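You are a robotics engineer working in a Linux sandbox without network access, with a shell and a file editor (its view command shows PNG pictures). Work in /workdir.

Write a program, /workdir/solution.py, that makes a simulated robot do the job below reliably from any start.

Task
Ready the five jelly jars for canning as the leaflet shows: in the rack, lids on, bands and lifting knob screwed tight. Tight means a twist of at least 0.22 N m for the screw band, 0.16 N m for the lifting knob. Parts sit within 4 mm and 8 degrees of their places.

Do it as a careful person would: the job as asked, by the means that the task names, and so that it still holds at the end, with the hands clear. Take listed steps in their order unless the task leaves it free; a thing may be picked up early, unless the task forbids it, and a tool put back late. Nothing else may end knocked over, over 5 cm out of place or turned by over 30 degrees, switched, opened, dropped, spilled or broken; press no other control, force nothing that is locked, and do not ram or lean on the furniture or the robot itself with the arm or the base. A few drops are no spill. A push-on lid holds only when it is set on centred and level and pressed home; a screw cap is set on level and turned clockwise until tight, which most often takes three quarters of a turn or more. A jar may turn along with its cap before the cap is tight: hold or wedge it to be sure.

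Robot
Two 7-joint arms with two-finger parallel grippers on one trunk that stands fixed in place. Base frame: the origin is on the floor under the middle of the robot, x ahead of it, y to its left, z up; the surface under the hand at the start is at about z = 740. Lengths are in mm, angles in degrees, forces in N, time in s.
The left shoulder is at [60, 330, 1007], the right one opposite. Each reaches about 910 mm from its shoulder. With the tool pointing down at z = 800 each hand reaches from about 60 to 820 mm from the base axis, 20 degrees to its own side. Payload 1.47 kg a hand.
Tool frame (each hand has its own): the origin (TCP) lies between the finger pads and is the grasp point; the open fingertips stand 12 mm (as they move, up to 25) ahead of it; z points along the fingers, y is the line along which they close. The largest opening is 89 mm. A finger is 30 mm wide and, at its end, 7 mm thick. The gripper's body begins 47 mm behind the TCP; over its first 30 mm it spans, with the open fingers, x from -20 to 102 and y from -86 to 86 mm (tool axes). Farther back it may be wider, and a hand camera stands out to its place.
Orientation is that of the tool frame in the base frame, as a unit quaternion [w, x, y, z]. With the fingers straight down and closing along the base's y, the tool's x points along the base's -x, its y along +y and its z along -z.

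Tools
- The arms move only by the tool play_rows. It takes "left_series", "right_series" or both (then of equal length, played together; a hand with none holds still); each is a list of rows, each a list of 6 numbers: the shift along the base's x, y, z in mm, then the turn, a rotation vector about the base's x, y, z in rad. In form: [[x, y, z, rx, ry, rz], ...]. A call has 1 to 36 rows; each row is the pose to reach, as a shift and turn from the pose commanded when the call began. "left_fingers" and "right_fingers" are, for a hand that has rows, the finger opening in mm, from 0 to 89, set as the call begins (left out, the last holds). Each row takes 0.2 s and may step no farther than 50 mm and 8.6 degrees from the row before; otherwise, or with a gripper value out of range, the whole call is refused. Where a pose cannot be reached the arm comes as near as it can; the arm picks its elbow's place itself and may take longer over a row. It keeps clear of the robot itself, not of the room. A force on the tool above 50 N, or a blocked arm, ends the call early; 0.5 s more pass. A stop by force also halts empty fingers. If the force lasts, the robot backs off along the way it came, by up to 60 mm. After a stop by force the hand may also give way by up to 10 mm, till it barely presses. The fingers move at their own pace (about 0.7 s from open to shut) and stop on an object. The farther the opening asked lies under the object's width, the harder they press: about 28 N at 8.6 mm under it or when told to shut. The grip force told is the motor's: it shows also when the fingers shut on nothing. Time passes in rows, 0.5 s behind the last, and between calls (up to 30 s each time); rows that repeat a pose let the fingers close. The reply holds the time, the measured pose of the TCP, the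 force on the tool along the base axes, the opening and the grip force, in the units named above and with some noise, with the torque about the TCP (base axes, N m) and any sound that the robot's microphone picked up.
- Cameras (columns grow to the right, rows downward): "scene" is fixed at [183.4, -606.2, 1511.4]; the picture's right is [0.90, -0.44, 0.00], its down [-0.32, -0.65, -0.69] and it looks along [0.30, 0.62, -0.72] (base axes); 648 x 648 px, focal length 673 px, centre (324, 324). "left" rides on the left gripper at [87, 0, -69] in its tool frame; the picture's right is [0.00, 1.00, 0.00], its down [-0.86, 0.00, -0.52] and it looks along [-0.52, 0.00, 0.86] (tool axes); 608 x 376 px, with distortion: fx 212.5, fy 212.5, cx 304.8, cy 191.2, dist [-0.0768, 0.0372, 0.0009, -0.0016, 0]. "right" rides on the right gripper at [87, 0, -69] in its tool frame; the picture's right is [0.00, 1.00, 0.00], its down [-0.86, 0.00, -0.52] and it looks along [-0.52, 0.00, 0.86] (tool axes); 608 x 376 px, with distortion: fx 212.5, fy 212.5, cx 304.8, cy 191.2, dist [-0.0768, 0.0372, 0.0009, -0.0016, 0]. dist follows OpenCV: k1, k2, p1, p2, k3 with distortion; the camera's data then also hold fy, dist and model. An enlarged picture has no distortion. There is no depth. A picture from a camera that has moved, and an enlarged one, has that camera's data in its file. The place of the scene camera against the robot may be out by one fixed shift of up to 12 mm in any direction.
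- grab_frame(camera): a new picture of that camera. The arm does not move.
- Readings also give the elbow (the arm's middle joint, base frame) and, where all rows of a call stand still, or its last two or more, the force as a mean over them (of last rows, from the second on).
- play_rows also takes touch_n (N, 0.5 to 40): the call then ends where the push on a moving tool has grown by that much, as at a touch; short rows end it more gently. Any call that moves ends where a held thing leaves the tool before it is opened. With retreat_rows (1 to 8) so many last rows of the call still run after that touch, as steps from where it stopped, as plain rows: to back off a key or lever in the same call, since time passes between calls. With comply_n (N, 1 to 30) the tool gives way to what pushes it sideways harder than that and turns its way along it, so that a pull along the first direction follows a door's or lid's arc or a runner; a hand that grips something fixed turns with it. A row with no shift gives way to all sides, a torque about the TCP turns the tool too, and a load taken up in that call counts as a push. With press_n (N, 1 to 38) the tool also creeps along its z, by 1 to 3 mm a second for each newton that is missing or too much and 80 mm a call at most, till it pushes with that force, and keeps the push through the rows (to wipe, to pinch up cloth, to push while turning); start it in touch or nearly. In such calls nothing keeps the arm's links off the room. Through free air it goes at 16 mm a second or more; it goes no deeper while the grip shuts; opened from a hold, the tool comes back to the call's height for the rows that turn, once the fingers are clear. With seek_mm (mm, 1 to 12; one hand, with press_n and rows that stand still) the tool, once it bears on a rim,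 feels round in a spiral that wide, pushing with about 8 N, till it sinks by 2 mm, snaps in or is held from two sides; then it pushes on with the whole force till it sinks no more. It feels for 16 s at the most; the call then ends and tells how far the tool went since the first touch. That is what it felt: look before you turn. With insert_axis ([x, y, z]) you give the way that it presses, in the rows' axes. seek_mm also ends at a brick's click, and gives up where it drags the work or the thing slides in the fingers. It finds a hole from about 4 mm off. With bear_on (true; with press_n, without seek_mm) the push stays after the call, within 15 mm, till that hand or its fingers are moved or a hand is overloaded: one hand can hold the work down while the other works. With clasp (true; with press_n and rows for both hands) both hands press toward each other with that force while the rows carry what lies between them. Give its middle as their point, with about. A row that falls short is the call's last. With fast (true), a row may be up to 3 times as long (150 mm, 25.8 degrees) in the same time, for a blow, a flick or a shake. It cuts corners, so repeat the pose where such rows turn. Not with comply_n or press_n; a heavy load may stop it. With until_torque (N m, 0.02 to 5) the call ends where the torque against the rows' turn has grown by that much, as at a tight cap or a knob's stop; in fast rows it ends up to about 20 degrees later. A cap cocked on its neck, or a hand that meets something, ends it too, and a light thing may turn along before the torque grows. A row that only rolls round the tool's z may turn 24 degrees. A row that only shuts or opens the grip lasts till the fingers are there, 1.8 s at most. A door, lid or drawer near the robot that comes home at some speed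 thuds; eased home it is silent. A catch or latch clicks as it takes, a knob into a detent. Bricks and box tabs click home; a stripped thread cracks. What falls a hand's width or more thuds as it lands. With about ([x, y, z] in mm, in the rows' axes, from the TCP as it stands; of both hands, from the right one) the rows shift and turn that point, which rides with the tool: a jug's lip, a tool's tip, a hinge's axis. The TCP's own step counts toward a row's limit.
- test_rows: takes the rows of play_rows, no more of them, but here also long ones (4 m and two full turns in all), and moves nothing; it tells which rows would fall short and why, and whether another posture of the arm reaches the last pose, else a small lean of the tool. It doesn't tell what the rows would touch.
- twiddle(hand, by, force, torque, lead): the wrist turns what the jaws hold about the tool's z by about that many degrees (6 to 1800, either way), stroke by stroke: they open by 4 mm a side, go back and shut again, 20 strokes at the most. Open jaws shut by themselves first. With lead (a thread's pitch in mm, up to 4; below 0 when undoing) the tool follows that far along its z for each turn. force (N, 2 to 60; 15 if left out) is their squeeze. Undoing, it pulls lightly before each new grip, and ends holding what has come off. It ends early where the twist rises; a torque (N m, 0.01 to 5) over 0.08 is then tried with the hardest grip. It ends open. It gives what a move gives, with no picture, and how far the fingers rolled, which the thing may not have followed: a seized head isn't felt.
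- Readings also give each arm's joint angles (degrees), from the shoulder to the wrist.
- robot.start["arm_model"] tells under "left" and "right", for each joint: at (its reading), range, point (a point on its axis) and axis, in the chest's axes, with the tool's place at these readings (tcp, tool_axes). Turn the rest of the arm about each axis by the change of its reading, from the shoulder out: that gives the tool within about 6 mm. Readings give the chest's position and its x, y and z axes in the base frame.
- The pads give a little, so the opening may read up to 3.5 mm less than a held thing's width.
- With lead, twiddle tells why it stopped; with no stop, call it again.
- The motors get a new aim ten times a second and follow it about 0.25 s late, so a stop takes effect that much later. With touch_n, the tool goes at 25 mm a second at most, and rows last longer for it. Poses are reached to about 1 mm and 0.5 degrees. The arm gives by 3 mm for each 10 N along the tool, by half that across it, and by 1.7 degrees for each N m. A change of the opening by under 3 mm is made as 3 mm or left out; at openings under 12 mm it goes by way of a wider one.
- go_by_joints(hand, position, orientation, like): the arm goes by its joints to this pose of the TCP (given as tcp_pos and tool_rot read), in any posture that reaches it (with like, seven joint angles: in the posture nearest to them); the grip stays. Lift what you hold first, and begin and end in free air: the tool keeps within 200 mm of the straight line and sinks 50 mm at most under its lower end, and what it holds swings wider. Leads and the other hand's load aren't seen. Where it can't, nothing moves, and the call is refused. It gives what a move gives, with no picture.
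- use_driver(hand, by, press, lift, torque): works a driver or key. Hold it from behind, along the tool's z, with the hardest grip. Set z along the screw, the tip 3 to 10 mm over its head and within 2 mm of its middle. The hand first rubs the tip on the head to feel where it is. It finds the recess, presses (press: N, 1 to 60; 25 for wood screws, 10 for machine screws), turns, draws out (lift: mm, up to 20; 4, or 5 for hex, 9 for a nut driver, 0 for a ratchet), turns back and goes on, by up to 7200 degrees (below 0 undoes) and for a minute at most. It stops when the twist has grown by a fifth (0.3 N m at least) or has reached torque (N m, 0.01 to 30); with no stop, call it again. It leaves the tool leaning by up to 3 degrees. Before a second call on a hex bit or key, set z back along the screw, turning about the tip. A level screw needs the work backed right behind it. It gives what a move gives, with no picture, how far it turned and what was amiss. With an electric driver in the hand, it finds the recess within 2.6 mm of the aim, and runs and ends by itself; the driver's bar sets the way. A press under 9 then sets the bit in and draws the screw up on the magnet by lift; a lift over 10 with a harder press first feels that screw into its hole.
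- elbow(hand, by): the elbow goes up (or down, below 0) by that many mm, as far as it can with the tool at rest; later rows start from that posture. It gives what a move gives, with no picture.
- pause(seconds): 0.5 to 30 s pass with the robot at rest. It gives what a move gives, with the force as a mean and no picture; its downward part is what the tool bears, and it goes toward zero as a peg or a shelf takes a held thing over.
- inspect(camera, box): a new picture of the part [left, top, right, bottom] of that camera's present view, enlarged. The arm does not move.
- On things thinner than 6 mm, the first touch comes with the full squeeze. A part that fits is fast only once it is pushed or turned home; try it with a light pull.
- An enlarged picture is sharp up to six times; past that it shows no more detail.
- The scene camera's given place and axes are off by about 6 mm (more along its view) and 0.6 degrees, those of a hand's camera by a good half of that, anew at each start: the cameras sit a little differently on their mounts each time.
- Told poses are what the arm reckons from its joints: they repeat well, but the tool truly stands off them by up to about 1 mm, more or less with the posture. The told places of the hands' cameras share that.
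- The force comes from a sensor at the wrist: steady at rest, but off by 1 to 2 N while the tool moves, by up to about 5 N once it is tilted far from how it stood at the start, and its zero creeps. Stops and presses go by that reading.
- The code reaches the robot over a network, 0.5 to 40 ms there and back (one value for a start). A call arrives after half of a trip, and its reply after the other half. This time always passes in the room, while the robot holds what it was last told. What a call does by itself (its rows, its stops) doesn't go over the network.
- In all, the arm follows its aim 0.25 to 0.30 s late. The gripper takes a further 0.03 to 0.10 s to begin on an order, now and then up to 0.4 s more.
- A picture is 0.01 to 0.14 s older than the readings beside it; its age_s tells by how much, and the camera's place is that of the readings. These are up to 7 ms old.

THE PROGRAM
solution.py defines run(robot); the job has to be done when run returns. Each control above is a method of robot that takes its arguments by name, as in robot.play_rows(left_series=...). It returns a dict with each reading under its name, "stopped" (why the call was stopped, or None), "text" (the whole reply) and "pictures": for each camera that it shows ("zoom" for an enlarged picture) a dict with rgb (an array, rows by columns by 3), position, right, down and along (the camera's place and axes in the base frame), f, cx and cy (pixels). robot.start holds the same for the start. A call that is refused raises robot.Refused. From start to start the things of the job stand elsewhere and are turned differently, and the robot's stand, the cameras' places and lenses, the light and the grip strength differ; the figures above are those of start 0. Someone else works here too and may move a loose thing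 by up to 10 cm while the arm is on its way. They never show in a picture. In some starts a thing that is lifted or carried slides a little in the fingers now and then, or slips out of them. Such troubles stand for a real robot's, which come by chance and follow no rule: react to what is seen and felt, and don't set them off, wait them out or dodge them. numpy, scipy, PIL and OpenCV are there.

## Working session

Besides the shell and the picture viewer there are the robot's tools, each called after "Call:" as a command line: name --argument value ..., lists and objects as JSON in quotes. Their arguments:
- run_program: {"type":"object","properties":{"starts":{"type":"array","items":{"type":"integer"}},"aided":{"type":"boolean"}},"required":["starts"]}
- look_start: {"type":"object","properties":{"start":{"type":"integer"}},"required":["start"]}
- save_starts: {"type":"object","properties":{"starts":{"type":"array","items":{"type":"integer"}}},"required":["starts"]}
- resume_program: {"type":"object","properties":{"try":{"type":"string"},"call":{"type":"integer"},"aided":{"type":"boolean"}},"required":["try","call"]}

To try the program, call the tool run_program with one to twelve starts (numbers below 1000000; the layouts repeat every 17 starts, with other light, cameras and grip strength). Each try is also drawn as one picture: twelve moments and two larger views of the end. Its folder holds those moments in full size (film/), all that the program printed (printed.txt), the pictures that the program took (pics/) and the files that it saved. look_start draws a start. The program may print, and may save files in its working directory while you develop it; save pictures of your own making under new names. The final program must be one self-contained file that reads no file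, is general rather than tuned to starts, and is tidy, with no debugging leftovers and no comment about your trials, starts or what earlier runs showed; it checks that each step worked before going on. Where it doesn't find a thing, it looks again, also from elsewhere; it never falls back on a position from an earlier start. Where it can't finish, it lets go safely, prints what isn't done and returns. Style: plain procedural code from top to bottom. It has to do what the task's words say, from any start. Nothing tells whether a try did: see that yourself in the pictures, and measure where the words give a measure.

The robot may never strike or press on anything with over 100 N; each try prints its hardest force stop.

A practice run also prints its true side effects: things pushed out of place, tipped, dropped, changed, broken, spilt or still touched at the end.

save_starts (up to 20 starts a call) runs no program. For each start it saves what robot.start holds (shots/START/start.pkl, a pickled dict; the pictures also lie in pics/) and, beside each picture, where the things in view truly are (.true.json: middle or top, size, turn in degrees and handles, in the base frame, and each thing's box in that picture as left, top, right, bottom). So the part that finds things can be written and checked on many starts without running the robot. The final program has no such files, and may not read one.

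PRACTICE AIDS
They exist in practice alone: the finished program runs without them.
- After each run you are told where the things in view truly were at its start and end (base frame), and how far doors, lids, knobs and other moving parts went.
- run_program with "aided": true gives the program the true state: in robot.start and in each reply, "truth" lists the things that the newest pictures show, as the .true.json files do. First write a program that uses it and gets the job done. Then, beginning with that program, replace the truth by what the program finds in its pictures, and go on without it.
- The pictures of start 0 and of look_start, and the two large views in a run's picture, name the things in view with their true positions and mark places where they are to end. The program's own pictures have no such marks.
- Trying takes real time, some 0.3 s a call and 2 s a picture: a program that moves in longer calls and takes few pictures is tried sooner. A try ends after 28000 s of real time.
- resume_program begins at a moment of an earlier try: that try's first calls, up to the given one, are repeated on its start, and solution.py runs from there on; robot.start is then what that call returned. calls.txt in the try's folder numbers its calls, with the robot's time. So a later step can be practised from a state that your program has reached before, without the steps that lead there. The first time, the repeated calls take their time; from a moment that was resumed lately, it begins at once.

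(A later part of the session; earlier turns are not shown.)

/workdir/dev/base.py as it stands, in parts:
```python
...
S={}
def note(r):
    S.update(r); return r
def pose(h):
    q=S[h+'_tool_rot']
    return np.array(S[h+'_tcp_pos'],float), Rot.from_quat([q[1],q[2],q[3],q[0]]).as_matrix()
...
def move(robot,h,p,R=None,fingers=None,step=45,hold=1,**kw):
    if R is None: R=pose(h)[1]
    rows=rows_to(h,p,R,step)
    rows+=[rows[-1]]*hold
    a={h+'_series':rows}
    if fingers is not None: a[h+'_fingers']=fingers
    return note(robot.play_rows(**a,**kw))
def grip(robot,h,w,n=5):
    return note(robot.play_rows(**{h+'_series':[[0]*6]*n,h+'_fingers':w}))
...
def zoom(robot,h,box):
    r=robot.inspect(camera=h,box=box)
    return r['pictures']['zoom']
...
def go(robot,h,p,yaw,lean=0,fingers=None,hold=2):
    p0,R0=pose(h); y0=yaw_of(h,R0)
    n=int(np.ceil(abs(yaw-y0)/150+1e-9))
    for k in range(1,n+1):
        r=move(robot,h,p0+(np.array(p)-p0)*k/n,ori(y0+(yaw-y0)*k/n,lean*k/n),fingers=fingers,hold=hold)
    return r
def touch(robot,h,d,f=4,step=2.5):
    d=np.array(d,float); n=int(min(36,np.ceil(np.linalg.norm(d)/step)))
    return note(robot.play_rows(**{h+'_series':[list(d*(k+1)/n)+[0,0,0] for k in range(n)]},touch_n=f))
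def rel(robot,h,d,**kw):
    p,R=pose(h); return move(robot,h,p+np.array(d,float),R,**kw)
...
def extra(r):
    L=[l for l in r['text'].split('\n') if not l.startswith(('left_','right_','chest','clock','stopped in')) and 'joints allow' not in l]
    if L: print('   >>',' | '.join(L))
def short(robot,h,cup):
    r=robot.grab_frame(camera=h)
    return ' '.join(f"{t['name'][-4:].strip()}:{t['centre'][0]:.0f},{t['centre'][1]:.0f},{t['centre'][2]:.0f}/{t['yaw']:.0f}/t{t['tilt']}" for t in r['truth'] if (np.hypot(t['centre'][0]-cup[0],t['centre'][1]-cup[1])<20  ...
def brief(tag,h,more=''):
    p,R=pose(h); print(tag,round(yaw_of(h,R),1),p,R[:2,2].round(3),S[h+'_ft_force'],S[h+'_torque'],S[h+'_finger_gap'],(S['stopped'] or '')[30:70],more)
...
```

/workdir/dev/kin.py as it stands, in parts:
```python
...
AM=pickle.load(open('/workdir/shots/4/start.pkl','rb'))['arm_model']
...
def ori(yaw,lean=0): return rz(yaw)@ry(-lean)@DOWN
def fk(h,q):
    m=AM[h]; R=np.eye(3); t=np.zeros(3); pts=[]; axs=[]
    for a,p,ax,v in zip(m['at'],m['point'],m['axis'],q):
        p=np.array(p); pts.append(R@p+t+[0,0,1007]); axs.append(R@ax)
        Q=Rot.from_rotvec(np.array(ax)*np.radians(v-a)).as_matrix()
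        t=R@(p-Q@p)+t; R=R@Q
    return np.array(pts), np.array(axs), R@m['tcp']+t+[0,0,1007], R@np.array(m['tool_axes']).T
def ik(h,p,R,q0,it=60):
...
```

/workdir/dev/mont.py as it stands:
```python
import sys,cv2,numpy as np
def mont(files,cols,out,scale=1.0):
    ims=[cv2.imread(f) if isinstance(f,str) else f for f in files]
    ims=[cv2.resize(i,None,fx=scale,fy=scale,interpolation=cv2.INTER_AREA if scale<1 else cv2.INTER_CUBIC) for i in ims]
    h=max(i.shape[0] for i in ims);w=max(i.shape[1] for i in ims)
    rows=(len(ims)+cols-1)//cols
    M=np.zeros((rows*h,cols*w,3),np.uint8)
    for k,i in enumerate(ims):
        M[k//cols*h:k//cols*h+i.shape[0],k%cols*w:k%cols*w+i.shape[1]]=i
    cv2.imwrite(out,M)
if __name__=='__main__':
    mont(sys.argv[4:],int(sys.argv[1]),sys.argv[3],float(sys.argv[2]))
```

View /workdir/runs/014_start4/film.png

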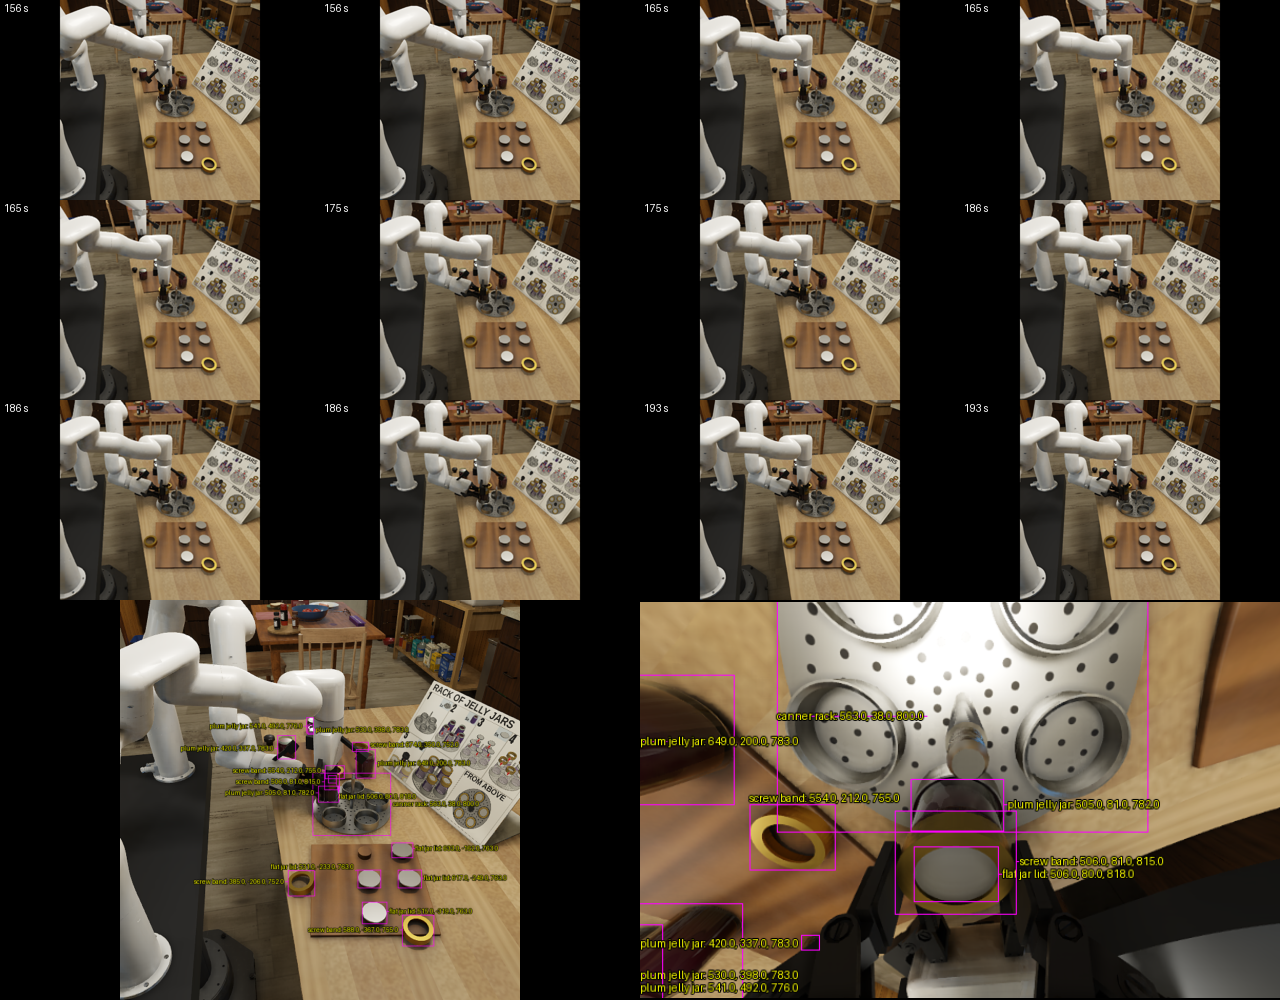

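```bash
cd /workdir; sed -n 1,9p runs/014_start4/printed.txt; cat > tmp/k2.py <<'E'
import sys; sys.path.insert(0,'dev')
from kin import *
rng=np.random.default_rng(0)
h='right'; lo,hi=np.array(AM[h]['range']).T
for rack in [(560,40),(521,86),(575,-58),(710,148),(697,36)]:
  for phi,az in ((216,180),(144,180),(216,195),(216,240)):
    e=13; J=np.r_[np.array(rack)+73*np.array([np.cos(np.radians(phi)),np.sin(np.radians(phi))]),787]
    R=ori(az,-(90-e)); p=J-15*R[:,2]
    out=[]
    for k in range(60):
        q,err=ik(h,p,R,rng.uniform(lo,hi))
        if err==0:
            P,A,t,Q=fk(h,q)
            if P[4][2]>850 and P[3][2]>1100: out.append((np.minimum(q-lo,hi-q).min(),q,P))
    print(rack,phi,az)
    for m,q,P in sorted(out,key=lambda o:-o[0])[:3]:
        print('  ',round(m),q.round(0),'elb',P[3].round(0),'wr',P[4].round(0))
E
python3 tmp/k2.py
```

```text
[[ 0.22 -0.42  0.88]
 [-0.1  -0.91 -0.41]
 [ 0.97  0.   -0.24]]
[75.6, -48.2, -58.0, 174.3, -163.5, 46.0, 130.7] [52.9, 535.1, 1223.0]
[159.1, -17.6, -131.4, 168.1, -175.4, 76.8, 166.7] [187.8, 336.9, 1276.0] [416.6 123.2 811.5]
   >> left hand out of reach, approached as far as the arm can: row 13 (row 13: joint 1, 5 at its end (1 is at the shoulder); short by 7.0 mm and 0.0 degrees)
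[175.0, -23.2, -146.8, 156.9, -175.5, 73.2, 166.5] [218.0, 314.8, 1259.0] [466.9  98.6 797.5] [490.30920141  88.1509704  790.62882843] None rack:562,39,800/-90/t0 jar:504,82,782/-68/t0 band:504,82,815/70/t0
40.6 [-2.0, 2.3, 1.2] [0.07, 0.11, 0.03] rack:562,39,800/-90/t0 jar:504,81,783/-69/t2 band:505,80,816/69/t2
grip -197.1 [503.7  81.7 830.9] [-0.001 -0.004] [-0.6, -2.0, -0.2] [-0.14, 0.01, -0.02] 57.6  rack:562,39,800/-90/t0 jar:505,82,783/-68/t1 band:506,81,816/70/t1
(560, 40) 216 180
   30 [  -4.   59.   58.  137. -145.  103.  141.] elb [ 327. -305. 1136.] wr [259. -51. 903.]
   27 [   4.   50.   51.  135. -138.   96.  148.] elb [ 301. -272. 1172.] wr [260. -43. 909.]
   27 [   4.   49.   51.  135. -137.   96.  148.] elb [ 300. -271. 1173.] wr [260. -43. 909.]
(560, 40) 144 180
   30 [  21.   52.   45.  120. -130.   93.  145.] elb [ 285. -206. 1157.] wr [260.  40. 907.]
   17 [  65.   40.   -3.  117. -110.   66.  158.] elb [ 159. -125. 1198.] wr [262.  55. 915.]
   14 [  83.   43.  -23.  116. -103.   55.  161.] elb [ 108.  -99. 1189.] wr [262.  59. 916.]
(560, 40) 216 195
   8 [-146.  -30. -165.  140. -145.   72.  167.] elb [ 210. -214. 1236.] wr [275. -81. 918.]
(560, 40) 216 240
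   20 [  80.   47.  -52.  142.  155.   87. -146.] elb [ 143. -104. 1182.] wr [ 344. -190.  907.]
   0 [-14.  36.  34. 136. 135.  54. 175.] elb [ 268. -352. 1219.] wr [ 388. -212.  920.]
(521, 86) 216 180
   9 [-166.  -52. -128.  131. -131.  101.  148.] elb [ 295. -230. 1161.] wr [221.   3. 909.]
   6 [105.  45. -42. 127. -98.  46. 169.] elb [  34.  -95. 1187.] wr [224.  28. 918.]
   0 [-110.  -35.  175.  128. -109.   68.  164.] elb [ 136. -135. 1219.] wr [223.  22. 917.]
(521, 86) 144 180
   28 [  36.   50.   37.  113. -120.   91.  147.] elb [ 245. -155. 1161.] wr [221.  88. 908.]
   21 [  64.   43.    6.  112. -105.   72.  154.] elb [ 159. -114. 1187.] wr [222.  95. 912.]
   21 [-68. -59. 129. 112. -76.  36. 154.] elb [  -2.  -66. 1129.] wr [222.  96. 912.]
(521, 86) 216 195
   8 [ -65.  -51.  126.  132. -124.   38. -167.] elb [  -5.  -88. 1167.] wr [227.  -2. 918.]
   2 [-128.  -30. -173.  137. -134.   70.  168.] elb [ 173. -174. 1234.] wr [236. -34. 918.]
   2 [-173.  -45. -131.  140. -147.   89.  149.] elb [ 285. -263. 1190.] wr [240. -57. 909.]
(521, 86) 216 240
   18 [-25.  47.  51. 137. 144.  47. 157.] elb [ 292. -393. 1182.] wr [ 368. -179.  914.]
   18 [-25.  47.  51. 137. 144.  48. 157.] elb [ 292. -392. 1183.] wr [ 368. -179.  914.]
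   2 [ -77.  -60.  121.  145.  173.   85. -132.] elb [  43.  -60. 1131.] wr [ 291. -140.  896.]
(575, -58) 216 180
   21 [ -67.  -61.  118.  138. -126.   31. -154.] elb [   0.  -65. 1129.] wr [276. -68. 913.]
   9 [ 101.   45.  -52.  140. -125.   44. -166.] elb [  57.  -96. 1191.] wr [277. -83. 918.]
   8 [ 148.  -67. -118.  150. -167.  103.  130.] elb [ 321. -439. 1100.] wr [ 272. -159.  894.]
(575, -58) 144 180
   26 [   4.   47.   48.  135. -138.   92.  149.] elb [ 293. -273. 1183.] wr [276. -54. 910.]
   7 [-139.  -33. -168.  133. -125.   73.  163.] elb [ 204. -188. 1225.] wr [277. -37. 917.]
   7 [  60.   33.   -6.  132. -121.   66.  168.] elb [ 166. -158. 1226.] wr [278. -31. 918.]
(575, -58) 216 195
   25 [ 106.   53.  -57.  146. -150.   51. -143.] elb [  35.  -77. 1162.] wr [ 271. -119.  905.]
   0 [ 134.  -65. -121.  152.  175.   81.  126.] elb [ 284. -498. 1109.] wr [ 295. -224.  889.]
   0 [ 148.  -46. -126.  152. -175.   81.  144.] elb [ 281. -416. 1187.] wr [ 294. -207.  905.]
(575, -58) 216 240
   20 [  56.   41.  -48.  144.  136.   93. -155.] elb [ 215. -169. 1204.] wr [ 368. -292.  913.]
   18 [-102.  -66.  117.  146.  157.  109. -134.] elb [ 162.  -67. 1103.] wr [ 347. -284.  898.]
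   3 [ 128.  -51. -124.  137.  112.   37.  172.] elb [ 244. -498. 1170.] wr [ 406. -312.  919.]
(710, 148) 216 180
   29 [  42.   53.    9.   92. -122.   60.  146.] elb [ 253. -148. 1141.] wr [410.  62. 907.]
(710, 148) 144 180
(710, 148) 216 195
   0 [  66.   54.  -28.   96. -136.   38.  175.] elb [ 188.  -98. 1143.] wr [423.  36. 920.]
   0 [-132.  -49.  175.   98. -141.   47.  162.] elb [ 235. -144. 1160.] wr [426.  21. 916.]
   0 [  67.   54.  -28.   96. -136.   37.  175.] elb [ 186.  -97. 1142.] wr [423.  37. 920.]
(710, 148) 216 240
   26 [  55.   55.  -31.  100.  149.   62. -142.] elb [ 234. -129. 1140.] wr [490. -81. 905.]
   20 [  34.   49.   -6.   98.  140.   53. -155.] elb [ 276. -192. 1159.] wr [504. -86. 913.]
   13 [  21.   50.    9.   97.  136.   46. -162.] elb [ 297. -229. 1157.] wr [511. -90. 916.]
(697, 36) 216 180
   24 [  17.   45.   26.  115. -139.   70.  151.] elb [ 283. -237. 1181.] wr [398. -44. 910.]
   5 [-170.  -48. -146.  115. -142.   74.  147.] elb [ 299. -260. 1170.] wr [397. -49. 908.]
   0 [-143.  -42. -175.  113. -133.   61.  159.] elb [ 245. -187. 1191.] wr [399. -35. 915.]
(697, 36) 144 180
   29 [  31.   51.   20.  100. -129.   67.  146.] elb [ 271. -180. 1153.] wr [397.  36. 907.]
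   16 [  69.   53.  -27.   97. -110.   43.  159.] elb [ 176.  -93. 1145.] wr [399.  52. 915.]
   0 [-136.  -49. -175.   99. -123.   60.  151.] elb [ 242. -150. 1160.] wr [398.  42. 910.]
(697, 36) 216 195
   13 [   5.   44.   31.  120. -162.   63.  153.] elb [ 293. -284. 1186.] wr [ 415. -102.  912.]
   10 [  -7.   50.   42.  120. -165.   66.  144.] elb [ 313. -327. 1164.] wr [ 416. -112.  906.]
   0 [  61.   43.  -26.  116. -152.   48. -175.] elb [ 194. -137. 1189.] wr [406. -62. 920.]
(697, 36) 216 240
   31 [-126.  -52.  139.  115.  144.   78. -142.] elb [ 237. -143. 1156.] wr [ 477. -193.  905.]
   18 [  24.   42.   -8.  113.  131.   63. -157.] elb [ 278. -242. 1189.] wr [ 493. -199.  914.]
   3 [ -14.   50.   34.  109.  120.   41. -172.] elb [ 311. -362. 1164.] wr [ 509. -208.  919.]
```

```bash
cd /workdir; cat dev/base.py - > solution.py <<'E'
def quat(R):
    x,y,z,w=Rot.from_matrix(R).as_quat(); return [float(w),float(x),float(y),float(z)]
def run(robot):
    note(robot.start)
    cup=np.array([503.5,82.]); g='right'; h='left'
    grip(robot,g,75); rel(robot,g,[0,0,120]); rel(robot,g,[-80,-150,0])
    az=178; e=13
    R=ori(az,-(90-e)); J=np.r_[cup,787]; d=-R[:,2]
    r=note(robot.go_by_joints(hand=g,position=list(J+d*90+[0,0,120]),orientation=quat(R),like=[20,52,45,120,-130,93,145])); extra(r)
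    print(S['right_joint angles'],S['right_elbow'],pose(g)[0])
    extra(move(robot,g,J+d*90,R,fingers=70,step=25)); print(S['right_joint angles'],S['right_elbow'],pose(g)[0],S['right_ft_force'],S['right_torque'])
    go(robot,h,[*cup,950],186,fingers=68); extra(move(robot,h,[*cup,831],ori(186),step=20)); print(S['left_joint angles'],pose(h)[0])
    extra(move(robot,g,J+d*15,R,step=5,touch_n=6)); print(S['right_joint angles'],S['right_elbow'],pose(g)[0],J+d*15,S['stopped'],short(robot,h,cup))
    extra(grip(robot,g,40)); print(S['right_finger_gap'],S['right_ft_force'],S['right_torque'],short(robot,h,cup))
    grip(robot,h,0,6); brief('grip',h,short(robot,h,cup))
    zoom(robot,'scene',[240,170,440,370]); robot.grab_frame(camera='right')
    for k in range(10):
        rows=[[0,0,0,0,0,-np.radians(1.0)*(j+1)] for j in range(2)]
        r=note(robot.play_rows(left_series=rows+[rows[-1]]*3)); extra(r)
        brief('t',h,str(S['right_torque'])+short(robot,h,cup))
        if S['left_torque'][2]>.5: break
E
```

```text
(no output)
```

Call:
resume_program --try "runs/008_start4" --call 96 --aided true

```text
start 4: the program ran to its end; ended at 189 s after 25 calls; force stops 0; side effects: jelly band0 is still touched; jelly jar1 is still touched; picture: runs/015_start4/film.png
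truly, at the start (base frame, mm): canner rack middle [560.0, 40.0, 799.0], turned -90.0 degrees; plum jelly jar middle [530.0, 398.0, 783.0], turned -90.0 degrees; flat jar lid middle [547.0, -146.0, 763.0], turned -100.0 degrees; plum jelly jar middle [530.0, 310.0, 783.0], turned -90.0 degrees; flat jar lid middle [531.0, -233.0, 763.0], turned -100.0 degrees; plum jelly jar middle [541.0, 492.0, 776.0], turned -43.0 degrees; flat jar lid middle [515.0, -319.0, 763.0], turned -100.0 degrees; plum jelly jar middle [420.0, 337.0, 783.0], turned 50.0 degrees; flat jar lid middle [633.0, -162.0, 763.0], turned -100.0 degrees; plum jelly jar middle [649.0, 200.0, 783.0], turned 153.0 degrees; flat jar lid middle [617.0, -249.0, 763.0], turned -100.0 degrees; screw band middle [406.0, -23.0, 748.0], turned -179.0 degrees; screw band middle [385.0, -206.0, 752.0], turned 46.0 degrees; screw band middle [588.0, -367.0, 755.0], turned 77.0 degrees; screw band middle [554.0, 212.0, 755.0], turned -60.0 degrees; screw band middle [674.0, 350.0, 752.0], turned 51.0 degrees
truly, at the end (base frame, mm): canner rack middle [562.0, 39.0, 800.0], turned -90.0 degrees; plum jelly jar middle [530.0, 398.0, 783.0], turned -90.0 degrees; flat jar lid middle [503.0, 82.0, 818.0], turned -53.0 degrees; plum jelly jar middle [503.0, 82.0, 782.0], turned -58.0 degrees; flat jar lid middle [531.0, -233.0, 763.0], turned -100.0 degrees; plum jelly jar middle [541.0, 492.0, 776.0], turned -43.0 degrees; flat jar lid middle [515.0, -319.0, 763.0], turned -100.0 degrees; plum jelly jar middle [420.0, 337.0, 783.0], turned 50.0 degrees; flat jar lid middle [633.0, -162.0, 763.0], turned -100.0 degrees; plum jelly jar middle [649.0, 200.0, 783.0], turned 153.0 degrees; flat jar lid middle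 [617.0, -249.0, 763.0], turned -100.0 degrees; screw band middle [503.0, 82.0, 815.0], turned 74.0 degrees; screw band middle [394.0, -205.0, 753.0], turned 44.0 degrees; screw band middle [588.0, -367.0, 755.0], turned 77.0 degrees; screw band middle [554.0, 212.0, 755.0], turned -60.0 degrees; screw band middle [674.0, 350.0, 752.0], turned 51.0 degrees
[14.7, 31.3, 62.6, 128.5, -109.5, 92.5, 138.5] [215.0, -241.1, 1245.2] [416.2  85.1 927.3]
[26.6, 49.4, 49.0, 124.3, -119.7, 100.6, 148.6] [260.9, -185.1, 1171.1] [415.8  84.7 806.4] [0.0, 0.0, -0.6] [0.0, -0.04, -0.05]
[32.1, 17.5, -3.1, 118.5, 1.3, 44.1, 34.4] [503.   82.9 831. ]
[23.6, 51.8, 43.1, 117.9, -126.9, 92.9, 145.9] [278.1, -196.0, 1157.9] [488.2  83.1 790.4] [488.89335243  82.51007537 790.37426582] None rack:562,39,800/-90/t0 jar:502,82,782/-58/t0 band:502,82,815/81/t0
54.1 [-0.1, 0.4, -0.2] [0.0, -0.04, -0.07] rack:562,39,800/-90/t0 jar:502,83,782/-57/t0 band:502,83,815/81/t0
grip 185.8 [503.2  82.9 831.5] [-0.002  0.004] [-0.9, 3.3, 3.8] [0.0, -0.04, -0.07] 57.0  rack:562,39,800/-90/t0 jar:503,82,782/-57/t0 band:503,82,815/81/t0
t 184.2 [503.3  82.8 831.5] [-0.     0.002] [-0.9, 1.8, 3.2] [-0.02, -0.06, 0.15] 57.0  [0.04, 0.03, -0.24]rack:562,39,800/-90/t0 jar:503,82,782/-58/t0 band:503,82,815/80/t0
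t 182.2 [503.   82.9 831.4] [-0.002  0.004] [-2.2, 2.3, 4.6] [0.07, -0.01, 0.13] 57.0  [0.03, 0.07, -0.25]rack:562,39,800/-90/t0 jar:503,82,782/-58/t0 band:503,82,815/79/t0
t 180.3 [503.1  82.8 831.4] [-0.002  0.004] [-0.2, 1.5, 2.9] [-0.04, 0.0, 0.28] 57.0  [0.01, -0.1, -0.37]rack:562,39,800/-90/t0 jar:503,82,782/-58/t0 band:503,82,815/77/t0
t 178.6 [503.1  82.7 831.4] [0.006 0.004] [-0.4, 1.3, 3.3] [-0.02, 0.04, 0.39] 57.0  [0.03, -0.1, -0.48]rack:562,39,800/-90/t0 jar:503,82,782/-58/t0 band:503,82,815/76/t0
t 176.7 [503.1  82.8 831.4] [0.002 0.002] [-1.1, 1.4, 1.1] [0.0, 0.0, 0.54] 57.0  [0.01, -0.07, -0.65]rack:562,39,800/-90/t0 jar:503,82,782/-58/t0 band:503,82,815/74/t0
```

View /workdir/runs/015_start4/film.png

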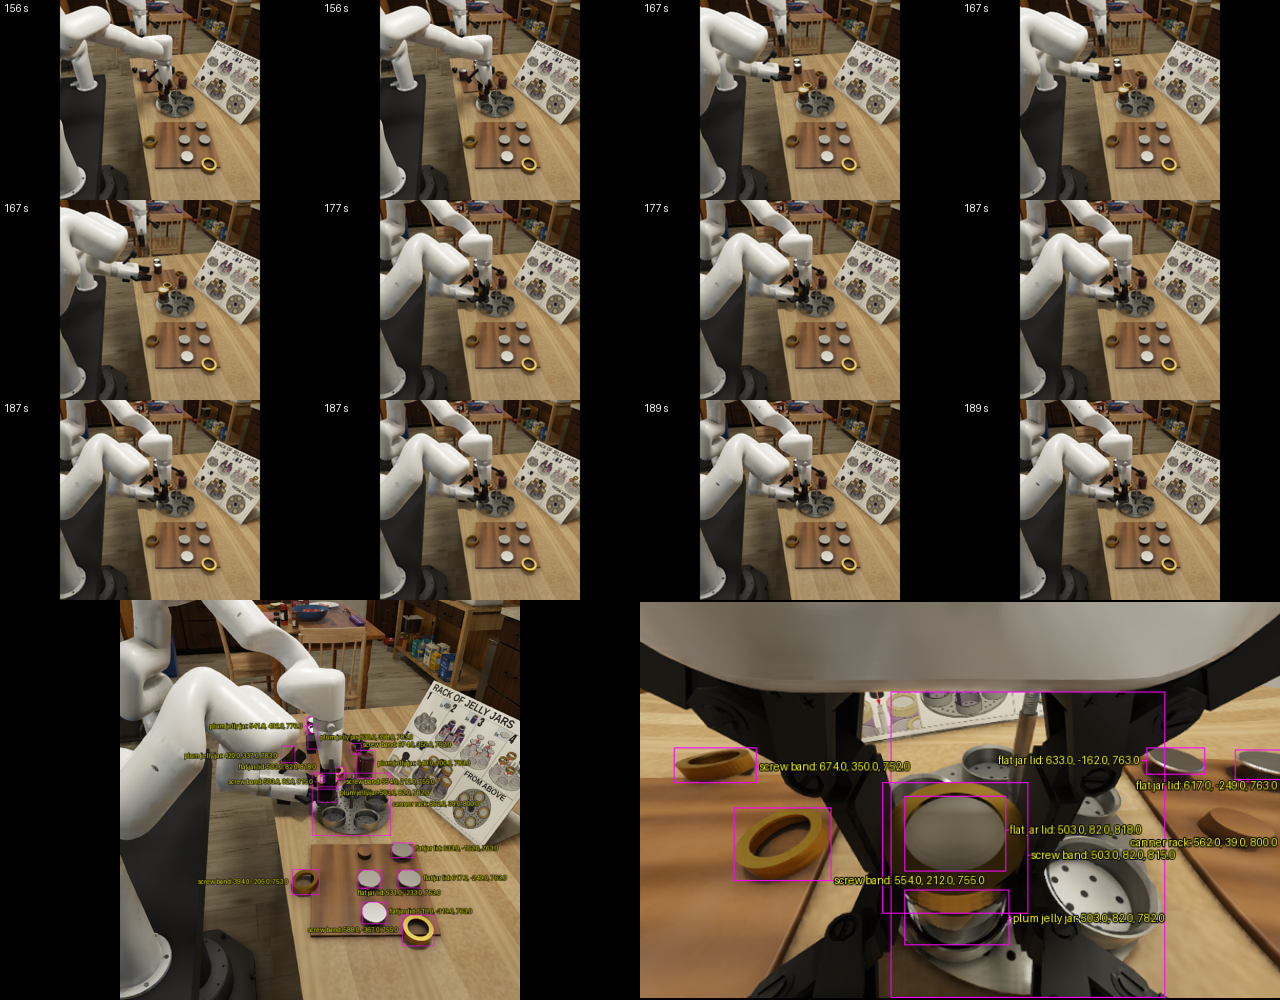

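```bash
cd /workdir; ls runs/015_start4/pics | head -30; python3 dev/mont.py 2 1 tmp/m.png runs/015_start4/pics/*zoom.png runs/015_start4/pics/*right.png
```

```text
135_left.json
135_left.png
137_left.json
137_left.png
139_left.json
139_left.png
140_zoom.json
140_zoom.png
141_right.json
141_right.png
143_left.json
143_left.png
145_left.json
145_left.png
147_left.json
147_left.png
150_left.json
150_left.png
152_left.json
152_left.png
```

View /workdir/tmp/m.png

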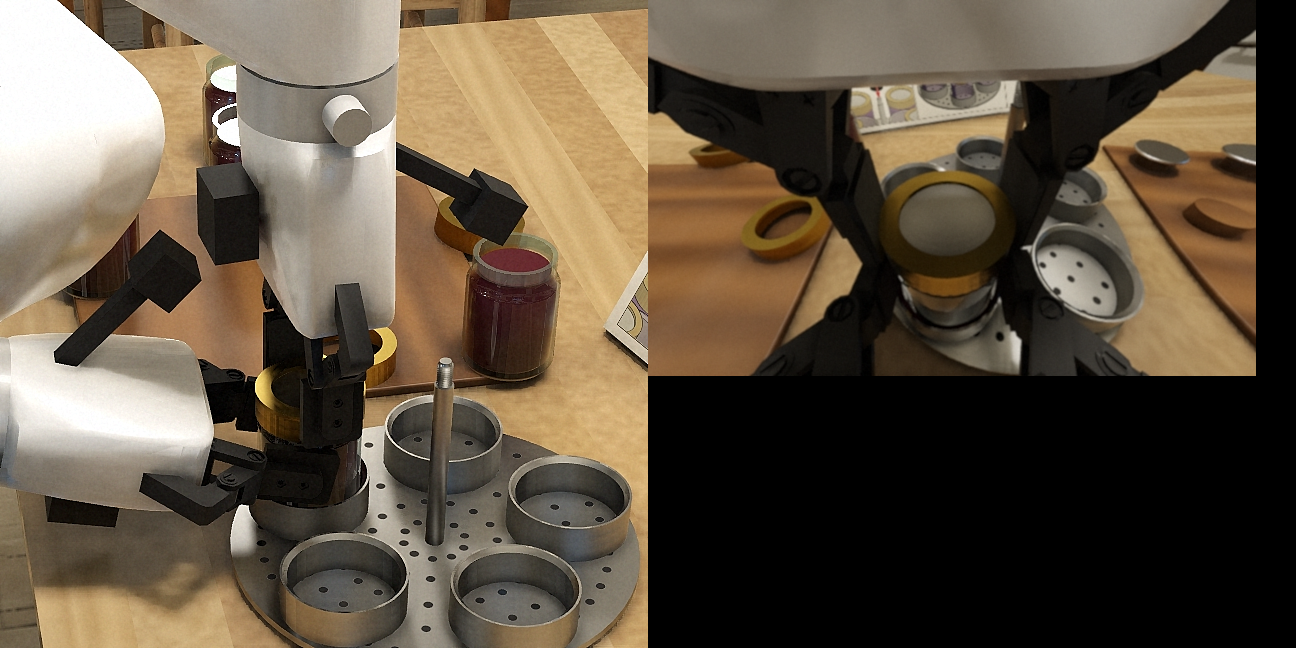

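```bash
cd /workdir; ls runs/004_start4/pics/*.png runs/006_start4/pics/*.png | tr '\n' ' '; python3 dev/mont.py 3 0.8 tmp/m.png $(ls runs/004_start4/pics/*zoom.png | tail -12); python3 dev/mont.py 3 0.8 tmp/m2.png $(ls runs/006_start4/pics/*zoom.png | head -12); grep -o "screw band middle \[3[89][0-9.]*, -2[0-9.]*" runs/*/printed.txt | head
```

```text
runs/004_start4/pics/000_left.png runs/004_start4/pics/000_right.png runs/004_start4/pics/000_scene.png runs/004_start4/pics/003_zoom.png runs/004_start4/pics/006_zoom.png runs/004_start4/pics/008_zoom.png runs/004_start4/pics/012_zoom.png runs/004_start4/pics/015_zoom.png runs/004_start4/pics/018_zoom.png runs/004_start4/pics/019_zoom.png runs/004_start4/pics/025_zoom.png runs/006_start4/pics/000_left.png runs/006_start4/pics/000_right.png runs/006_start4/pics/000_scene.png runs/006_start4/pics/034_zoom.png runs/006_start4/pics/038_zoom.png runs/006_start4/pics/043_left.png runs/006_start4/pics/044_zoom.png runs/006_start4/pics/051_zoom.png runs/006_start4/pics/055_zoom.png runs/006_start4/pics/057_right.png runs/006_start4/pics/061_right.png runs/006_start4/pics/062_zoom.png runs/006_start4/pics/068_zoom.png runs/006_start4/pics/072_zoom.png runs/006_start4/pics/074_right.png runs/006_start4/pics/075_zoom.png 
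```

View /workdir/tmp/m.png

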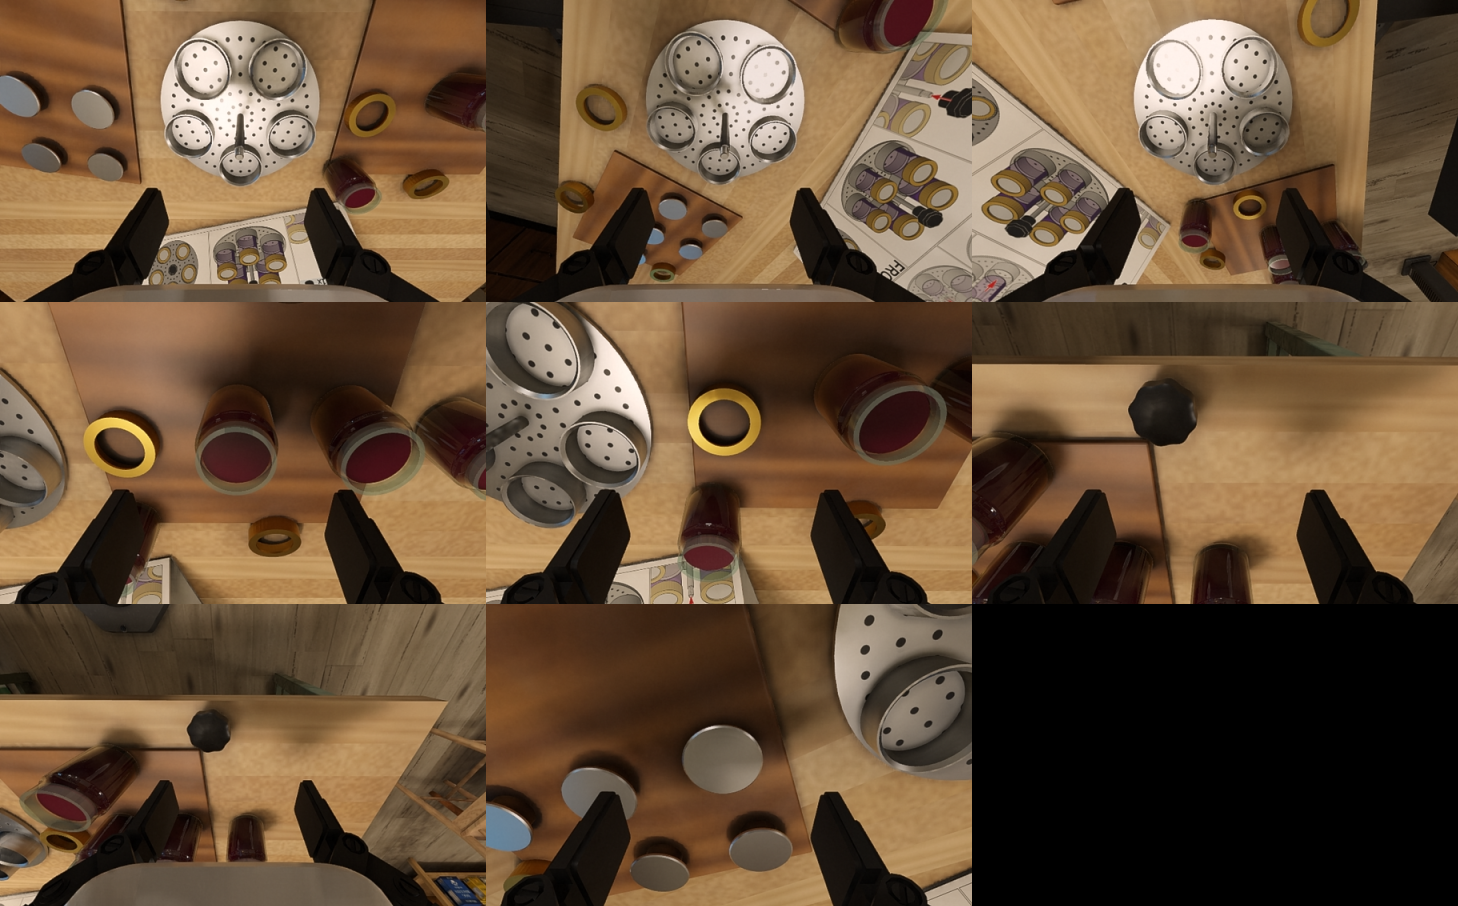

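View /workdir/tmp/m2.png

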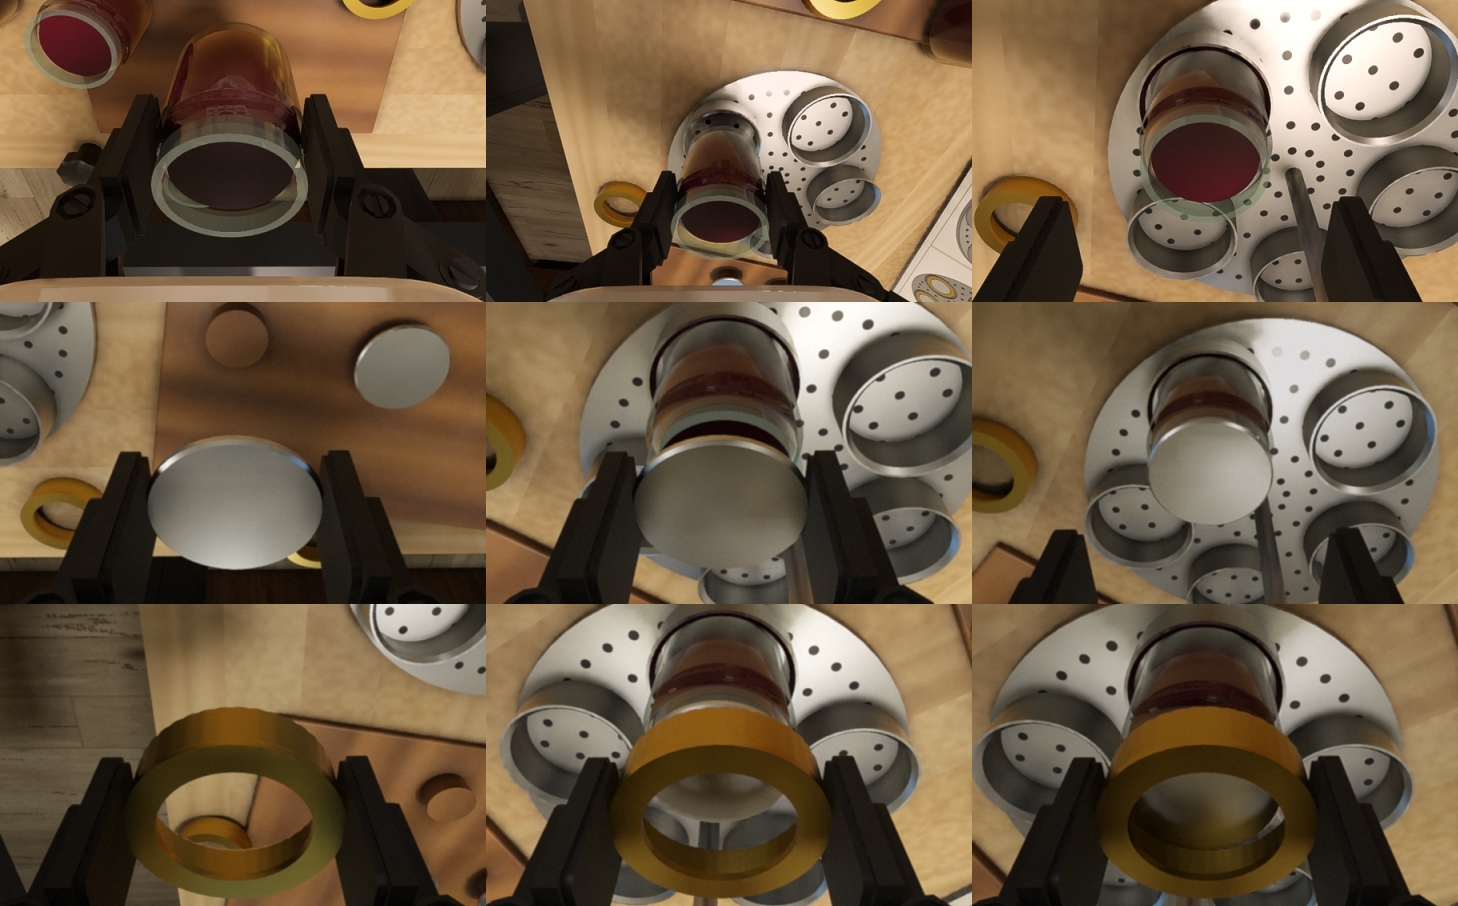

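```bash
cd /workdir; cat dev/base.py - > solution.py <<'E'
def racktruth(robot,h):
    r=robot.grab_frame(camera=h)
    return ' '.join(f"{t['name'][-4:].strip()}:{t['centre'][0]:.0f},{t['centre'][1]:.0f},{t['centre'][2]:.0f}/{t['yaw']:.0f}/t{t['tilt']}" for t in r['truth'] if np.hypot(t['centre'][0]-560,t['centre'][1]-40)<100)
def run(robot):
    note(robot.start); h='left'
    move(robot,'right',[380,-300,1050])
    jars=[(649,200,747,70),(530,310,747,90),(530,398,747,90),(420,337,747,90),(541,492,740,90)]
    for (x,y,z,yaw),phi,yw in zip(jars,(0,-72,72,-144,144),(0,108,72,36,144)):
        go(robot,h,[x,y,900],yaw,fingers=75); move(robot,h,[x,y,z+63],ori(yaw),step=25); grip(robot,h,40)
        rel(robot,h,[0,0,125],step=30); note(robot.pause(seconds=.5)); print('jar',S['left_finger_gap'],S['left_ft_force'])
        c=np.array([560,40])+73*np.array([np.cos(np.radians(phi)),np.sin(np.radians(phi))])
        go(robot,h,[*c,935],yw); move(robot,h,[*c,838],ori(yw),step=25); touch(robot,h,[0,0,-35],f=4); print('  ',pose(h)[0])
        grip(robot,h,68,3); move(robot,h,[*c,935],step=40)
    go(robot,h,[560,40,920],200,fingers=30); print(racktruth(robot,h))
    move(robot,h,[560,40,840],ori(200),step=20); note(robot.pause(seconds=.5)); brief('open',h)
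    grip(robot,h,0); brief('shut',h,str(S['left_grasp_force']))
    for k in range(5):
        extra(rel(robot,h,[0,0,2],hold=3)); brief('lift',h,racktruth(robot,h)[:30])
    r=note(robot.play_rows(left_series=[[0,0,0,0,0,-np.radians(6*k)] for k in list(range(1,13))+[12,12]])); extra(r); brief('turned',h,racktruth(robot,h))
    rel(robot,h,[0,0,-10],step=2,hold=2); brief('down',h)
    grip(robot,h,30); rel(robot,h,[0,0,80]); print(racktruth(robot,h))
    zoom(robot,h,[154,60,454,246])
E
```

```text
(no output)
```

Call:
run_program --starts '[4]' --aided true

```text
start 4: the program ran to its end; ended at 124 s after 73 calls; force stops 0; side effects: none; picture: runs/016_start4/film.png
truly, at the start (base frame, mm): canner rack middle [560.0, 40.0, 799.0], turned -90.0 degrees; plum jelly jar middle [530.0, 398.0, 783.0], turned -90.0 degrees; flat jar lid middle [547.0, -146.0, 763.0], turned -100.0 degrees; plum jelly jar middle [530.0, 310.0, 783.0], turned -90.0 degrees; flat jar lid middle [531.0, -233.0, 763.0], turned -100.0 degrees; plum jelly jar middle [541.0, 492.0, 776.0], turned -43.0 degrees; flat jar lid middle [515.0, -319.0, 763.0], turned -100.0 degrees; plum jelly jar middle [420.0, 337.0, 783.0], turned 50.0 degrees; flat jar lid middle [633.0, -162.0, 763.0], turned -100.0 degrees; plum jelly jar middle [649.0, 200.0, 783.0], turned 153.0 degrees; flat jar lid middle [617.0, -249.0, 763.0], turned -100.0 degrees; screw band middle [406.0, -23.0, 748.0], turned -179.0 degrees; screw band middle [385.0, -206.0, 752.0], turned 46.0 degrees; screw band middle [588.0, -367.0, 755.0], turned 77.0 degrees; screw band middle [554.0, 212.0, 755.0], turned -60.0 degrees; screw band middle [674.0, 350.0, 752.0], turned 51.0 degrees
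truly, at the end (base frame, mm): canner rack middle [561.0, 39.0, 799.0], turned -153.0 degrees; plum jelly jar middle [634.0, 49.0, 782.0], turned -171.0 degrees; flat jar lid middle [547.0, -146.0, 763.0], turned -100.0 degrees; plum jelly jar middle [511.0, -13.0, 782.0], turned -135.0 degrees; flat jar lid middle [531.0, -233.0, 763.0], turned -100.0 degrees; plum jelly jar middle [571.0, 111.0, 782.0], turned -52.0 degrees; flat jar lid middle [515.0, -319.0, 763.0], turned -100.0 degrees; plum jelly jar middle [496.0, 70.0, 782.0], turned -68.0 degrees; flat jar lid middle [633.0, -162.0, 763.0], turned -100.0 degrees; plum jelly jar middle [595.0, -28.0, 782.0], turned 20.0 degrees; flat jar lid middle [617.0, -249.0, 763.0], turned -100.0 degrees; screw band middle [406.0, -23.0, 748.0], turned -179.0 degrees; screw band middle [385.0, -206.0, 752.0], turned 46.0 degrees; screw band middle [588.0, -367.0, 755.0], turned 77.0 degrees; screw band middle [554.0, 212.0, 755.0], turned -60.0 degrees; screw band middle [674.0, 350.0, 752.0], turned 51.0 degrees
jar 54.4 [0.3, 0.2, -2.1]
   [633.3  40.4 809.2]
jar 54.7 [0.2, 0.1, -1.9]
   [583.4 -28.7 809.8]
jar 54.7 [0.2, -0.1, -2.0]
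   [583.4 110.1 809.6]
jar 54.7 [-0.2, 0.2, -1.9]
   [501.8  -3.  809.8]
jar 54.7 [-0.1, -0.1, -2.1]
   [500.4  82.6 808.4]
rack:560,40,799/-90/t0 jar:584,110,782/-108/t0 jar:583,-29,782/-72/t0 jar:501,82,782/11/t0 jar:502,-4,782/-5/t0 jar:634,39,782/82/t0
open 200.4 [559.7  39.9 840.4] [0.001 0.004] [0.2, -0.1, 0.9] [0.01, 0.05, 0.0] 30.4  
shut 200.4 [559.6  40.5 840.3] [-0.001  0.004] [-0.8, 2.2, 0.6] [0.02, 0.03, 0.0] 9.9  28.1
lift 200.4 [559.6  40.4 840.3] [-0.001  0.004] [-2.3, 1.6, -3.2] [-0.02, 0.01, 0.03] 9.9  rack:560,40,800/-90/t0 jar:584
lift 200.4 [559.7  40.4 840.3] [-0.001  0.004] [-1.8, 0.7, -10.5] [-0.03, 0.05, -0.01] 9.9  rack:560,40,800/-90/t0 jar:584
lift 200.4 [559.4  40.8 840.5] [-0.001  0.004] [0.1, -0.2, -15.6] [-0.03, 0.03, -0.01] 9.9  rack:560,40,800/-90/t0 jar:584
lift 200.5 [559.7  40.6 842.1] [-0.003  0.006] [-0.3, -0.1, -16.0] [0.02, -0.01, 0.0] 9.9  rack:560,40,801/-90/t0 jar:584
lift 200.4 [560.   40.6 844.7] [-0.003  0.006] [-0.2, 0.2, -16.2] [-0.04, 0.0, -0.01] 9.9  rack:560,40,804/-90/t0 jar:584
turned 128.4 [559.7  41.  843.8] [-0.004  0.002] [-0.2, -0.4, -16.3] [0.07, -0.02, 0.0] 9.6  rack:560,40,800/-153/t0 jar:633,51,783/-171/t0 jar:509,-12,783/-135/t0 jar:570,112,783/-52/t0 jar:494,72,783/-68/t0 jar:593,-27,782/20/t0
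down 128.4 [561.1  40.1 843.1] [ 0.    -0.004] [-4.4, 1.9, -0.2] [0.1, 0.17, 0.04] 9.6  
rack:561,39,799/-153/t0 jar:634,49,782/-171/t0 jar:511,-13,782/-135/t0 jar:571,111,782/-52/t0 jar:496,70,782/-68/t0 jar:595,-28,782/20/t0
```

```bash
cd /workdir; cat > tmp/reach.py <<'E'
import json,glob,numpy as np,pickle
def lean(h,p,z):
    S=np.array([60,330*h,1007.]); d=np.hypot(*(np.array(p[:2])-S[:2]))
    for L in range(0,50,2):
        s,c=np.sin(np.radians(L)),np.cos(np.radians(L))
        w=np.array([d-247*s-76*c, z+247*c-76*s-1007])
        if np.hypot(*w)<635: return L
    return 99
ALL={}
for s in range(17):
    T={}
    for f in glob.glob(f'shots/{s}/pics/*.true.json'):
        for t in json.load(open(f))['things']: T[(t['name'],tuple(t['centre']))]=t
    T=list(T.values()); ALL[s]=T
    rack=[t for t in T if 'rack' in t['name']][0]
    c=np.array(rack['centre'][:2]); a=rack['yaw']+90
    cups=[c+73*np.array([np.cos(np.radians(a+72*k)),np.sin(np.radians(a+72*k))]) for k in range(5)]
    f=lambda P,z:' '.join(f"{lean(1,p,z)}/{lean(-1,p,z)}" for p in P)
    print(s,c,a,'cups',f(cups,880))
    for n,z in (('jelly jar',900),('lid',850),('band',850)):
        P=[t['centre'] for t in T if t['name'].endswith(n)]
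        print('      ',n[-4:],f(P,z))
pickle.dump(ALL,open('tmp/all_truth.pkl','wb'))
E
python3 tmp/reach.py
```

```text
0 [521.  86.] 4.0 cups 0/0 0/0 0/0 0/0 0/0
        jar 0/99 0/28 0/99 0/99 0/12
       lid 0/0 0/0 6/0 0/0 4/0
       band 6/0 0/0 4/0 0/20 0/0
1 [697.  36.] 1.0 cups 16/24 0/22 0/2 0/0 14/6
        jar 0/99 0/99 0/99 28/99 0/46
       lid 20/0 36/0 99/0 44/12 99/8
       band 6/0 12/0 99/0 0/99 0/2
2 [610. -10.] 0.0 cups 4/2 0/0 0/0 0/0 2/0
        jar 0/42 0/22 0/0 0/99 0/99
       lid 10/0 26/0 99/0 26/0 48/0
       band 0/0 12/0 99/0 0/24 0/0
3 [613.  81.] -3.0 cups 0/12 0/12 0/0 0/0 0/0
        jar 0/99 0/46 2/99 0/99 0/26
       lid 0/0 14/0 32/0 14/0 30/0
       band 0/0 6/0 24/0 0/99 0/26
4 [560.  40.] 0.0 cups 0/0 0/0 0/0 0/0 0/0
        jar 0/48 0/24 0/99 0/14 0/24
       lid 0/0 8/0 22/0 12/0 24/0
       band 0/0 0/0 99/0 0/8 0/99
5 [562.  49.] 0.0 cups 0/0 0/0 0/0 0/0 0/0
        jar 0/48 0/24 0/0 0/99 0/32
       lid 0/0 6/0 22/0 10/0 22/0
       band 0/0 99/0 0/0 0/12 0/6
6 [710. 148.] -2.0 cups 12/46 0/48 0/22 0/8 4/20
        jar 0/99 0/99 0/99 0/99 0/99
       lid 0/0 10/0 24/0 16/12 28/4
       band 42/0 0/0 0/0 0/99 0/20
7 [696.  47.] -3.0 cups 16/24 0/24 0/4 0/0 10/6
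        jar 0/99 0/99 0/38 6/99 0/0
       lid 24/0 42/0 99/0 99/12 99/8
       band 6/0 20/0 36/0 12/99 0/99
8 [660.  40.] 0.0 cups 8/16 0/16 0/0 0/0 6/0
        jar 0/99 0/44 4/99 0/99 0/30
       lid 16/0 32/0 99/0 36/0 99/0
       band 0/0 12/0 0/0 0/0 0/0
9 [694.  87.] -7.0 cups 12/30 0/30 0/12 0/0 6/8
        jar 0/99 0/99 0/99 30/99 0/99
       lid 16/0 30/0 99/0 36/10 99/4
       band 0/0 14/0 24/0 0/30 8/99
10 [665.  40.] -4.0 cups 10/18 0/16 0/0 0/0 6/0
        jar 0/99 0/46 0/0 0/99 0/42
       lid 10/0 24/0 46/0 26/0 46/0
       band 99/0 2/0 26/0 0/20 0/8
11 [560.  40.] 0.0 cups 0/0 0/0 0/0 0/0 0/0
        jar 0/48 0/24 0/0 0/99 0/99
       lid 0/0 12/0 30/0 16/0 30/0
       band 0/0 20/0 0/0 0/0 0/34
12 [560.  90.] 0.0 cups 0/4 0/4 0/0 0/0 0/0
        jar 0/99 0/40 0/0 0/99 0/99
       lid 0/0 0/0 14/0 0/0 12/0
       band 22/0 16/0 42/0 0/0 0/32
13 [575. -58.] -4.0 cups 2/0 0/0 0/0 0/0 2/0
        jar 0/26 0/8 0/0 0/0 0/18
       lid 10/0 26/0 99/0 24/0 48/0
       band 4/0 99/0 99/0 0/40 0/16
14 [614.  49.] -1.0 cups 0/8 0/8 0/0 0/0 0/0
        jar 0/99 0/32 0/0 4/99 0/99
       lid 2/0 16/0 34/0 18/0 34/0
       band 0/0 99/0 0/0 0/2 0/99
15 [560.  40.] 0.0 cups 0/0 0/0 0/0 0/0 0/0
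        jar 0/99 0/24 0/99 0/8 0/32
       lid 0/0 12/0 28/0 14/0 28/0
       band 0/0 0/0 99/0 0/0 0/0
16 [654. 133.] -4.0 cups 0/28 0/30 0/10 0/0 0/6
        jar 0/99 0/99 0/99 0/99 0/99
       lid 0/0 8/0 22/0 12/4 24/0
       band 99/0 0/0 28/0 0/99 0/42
```

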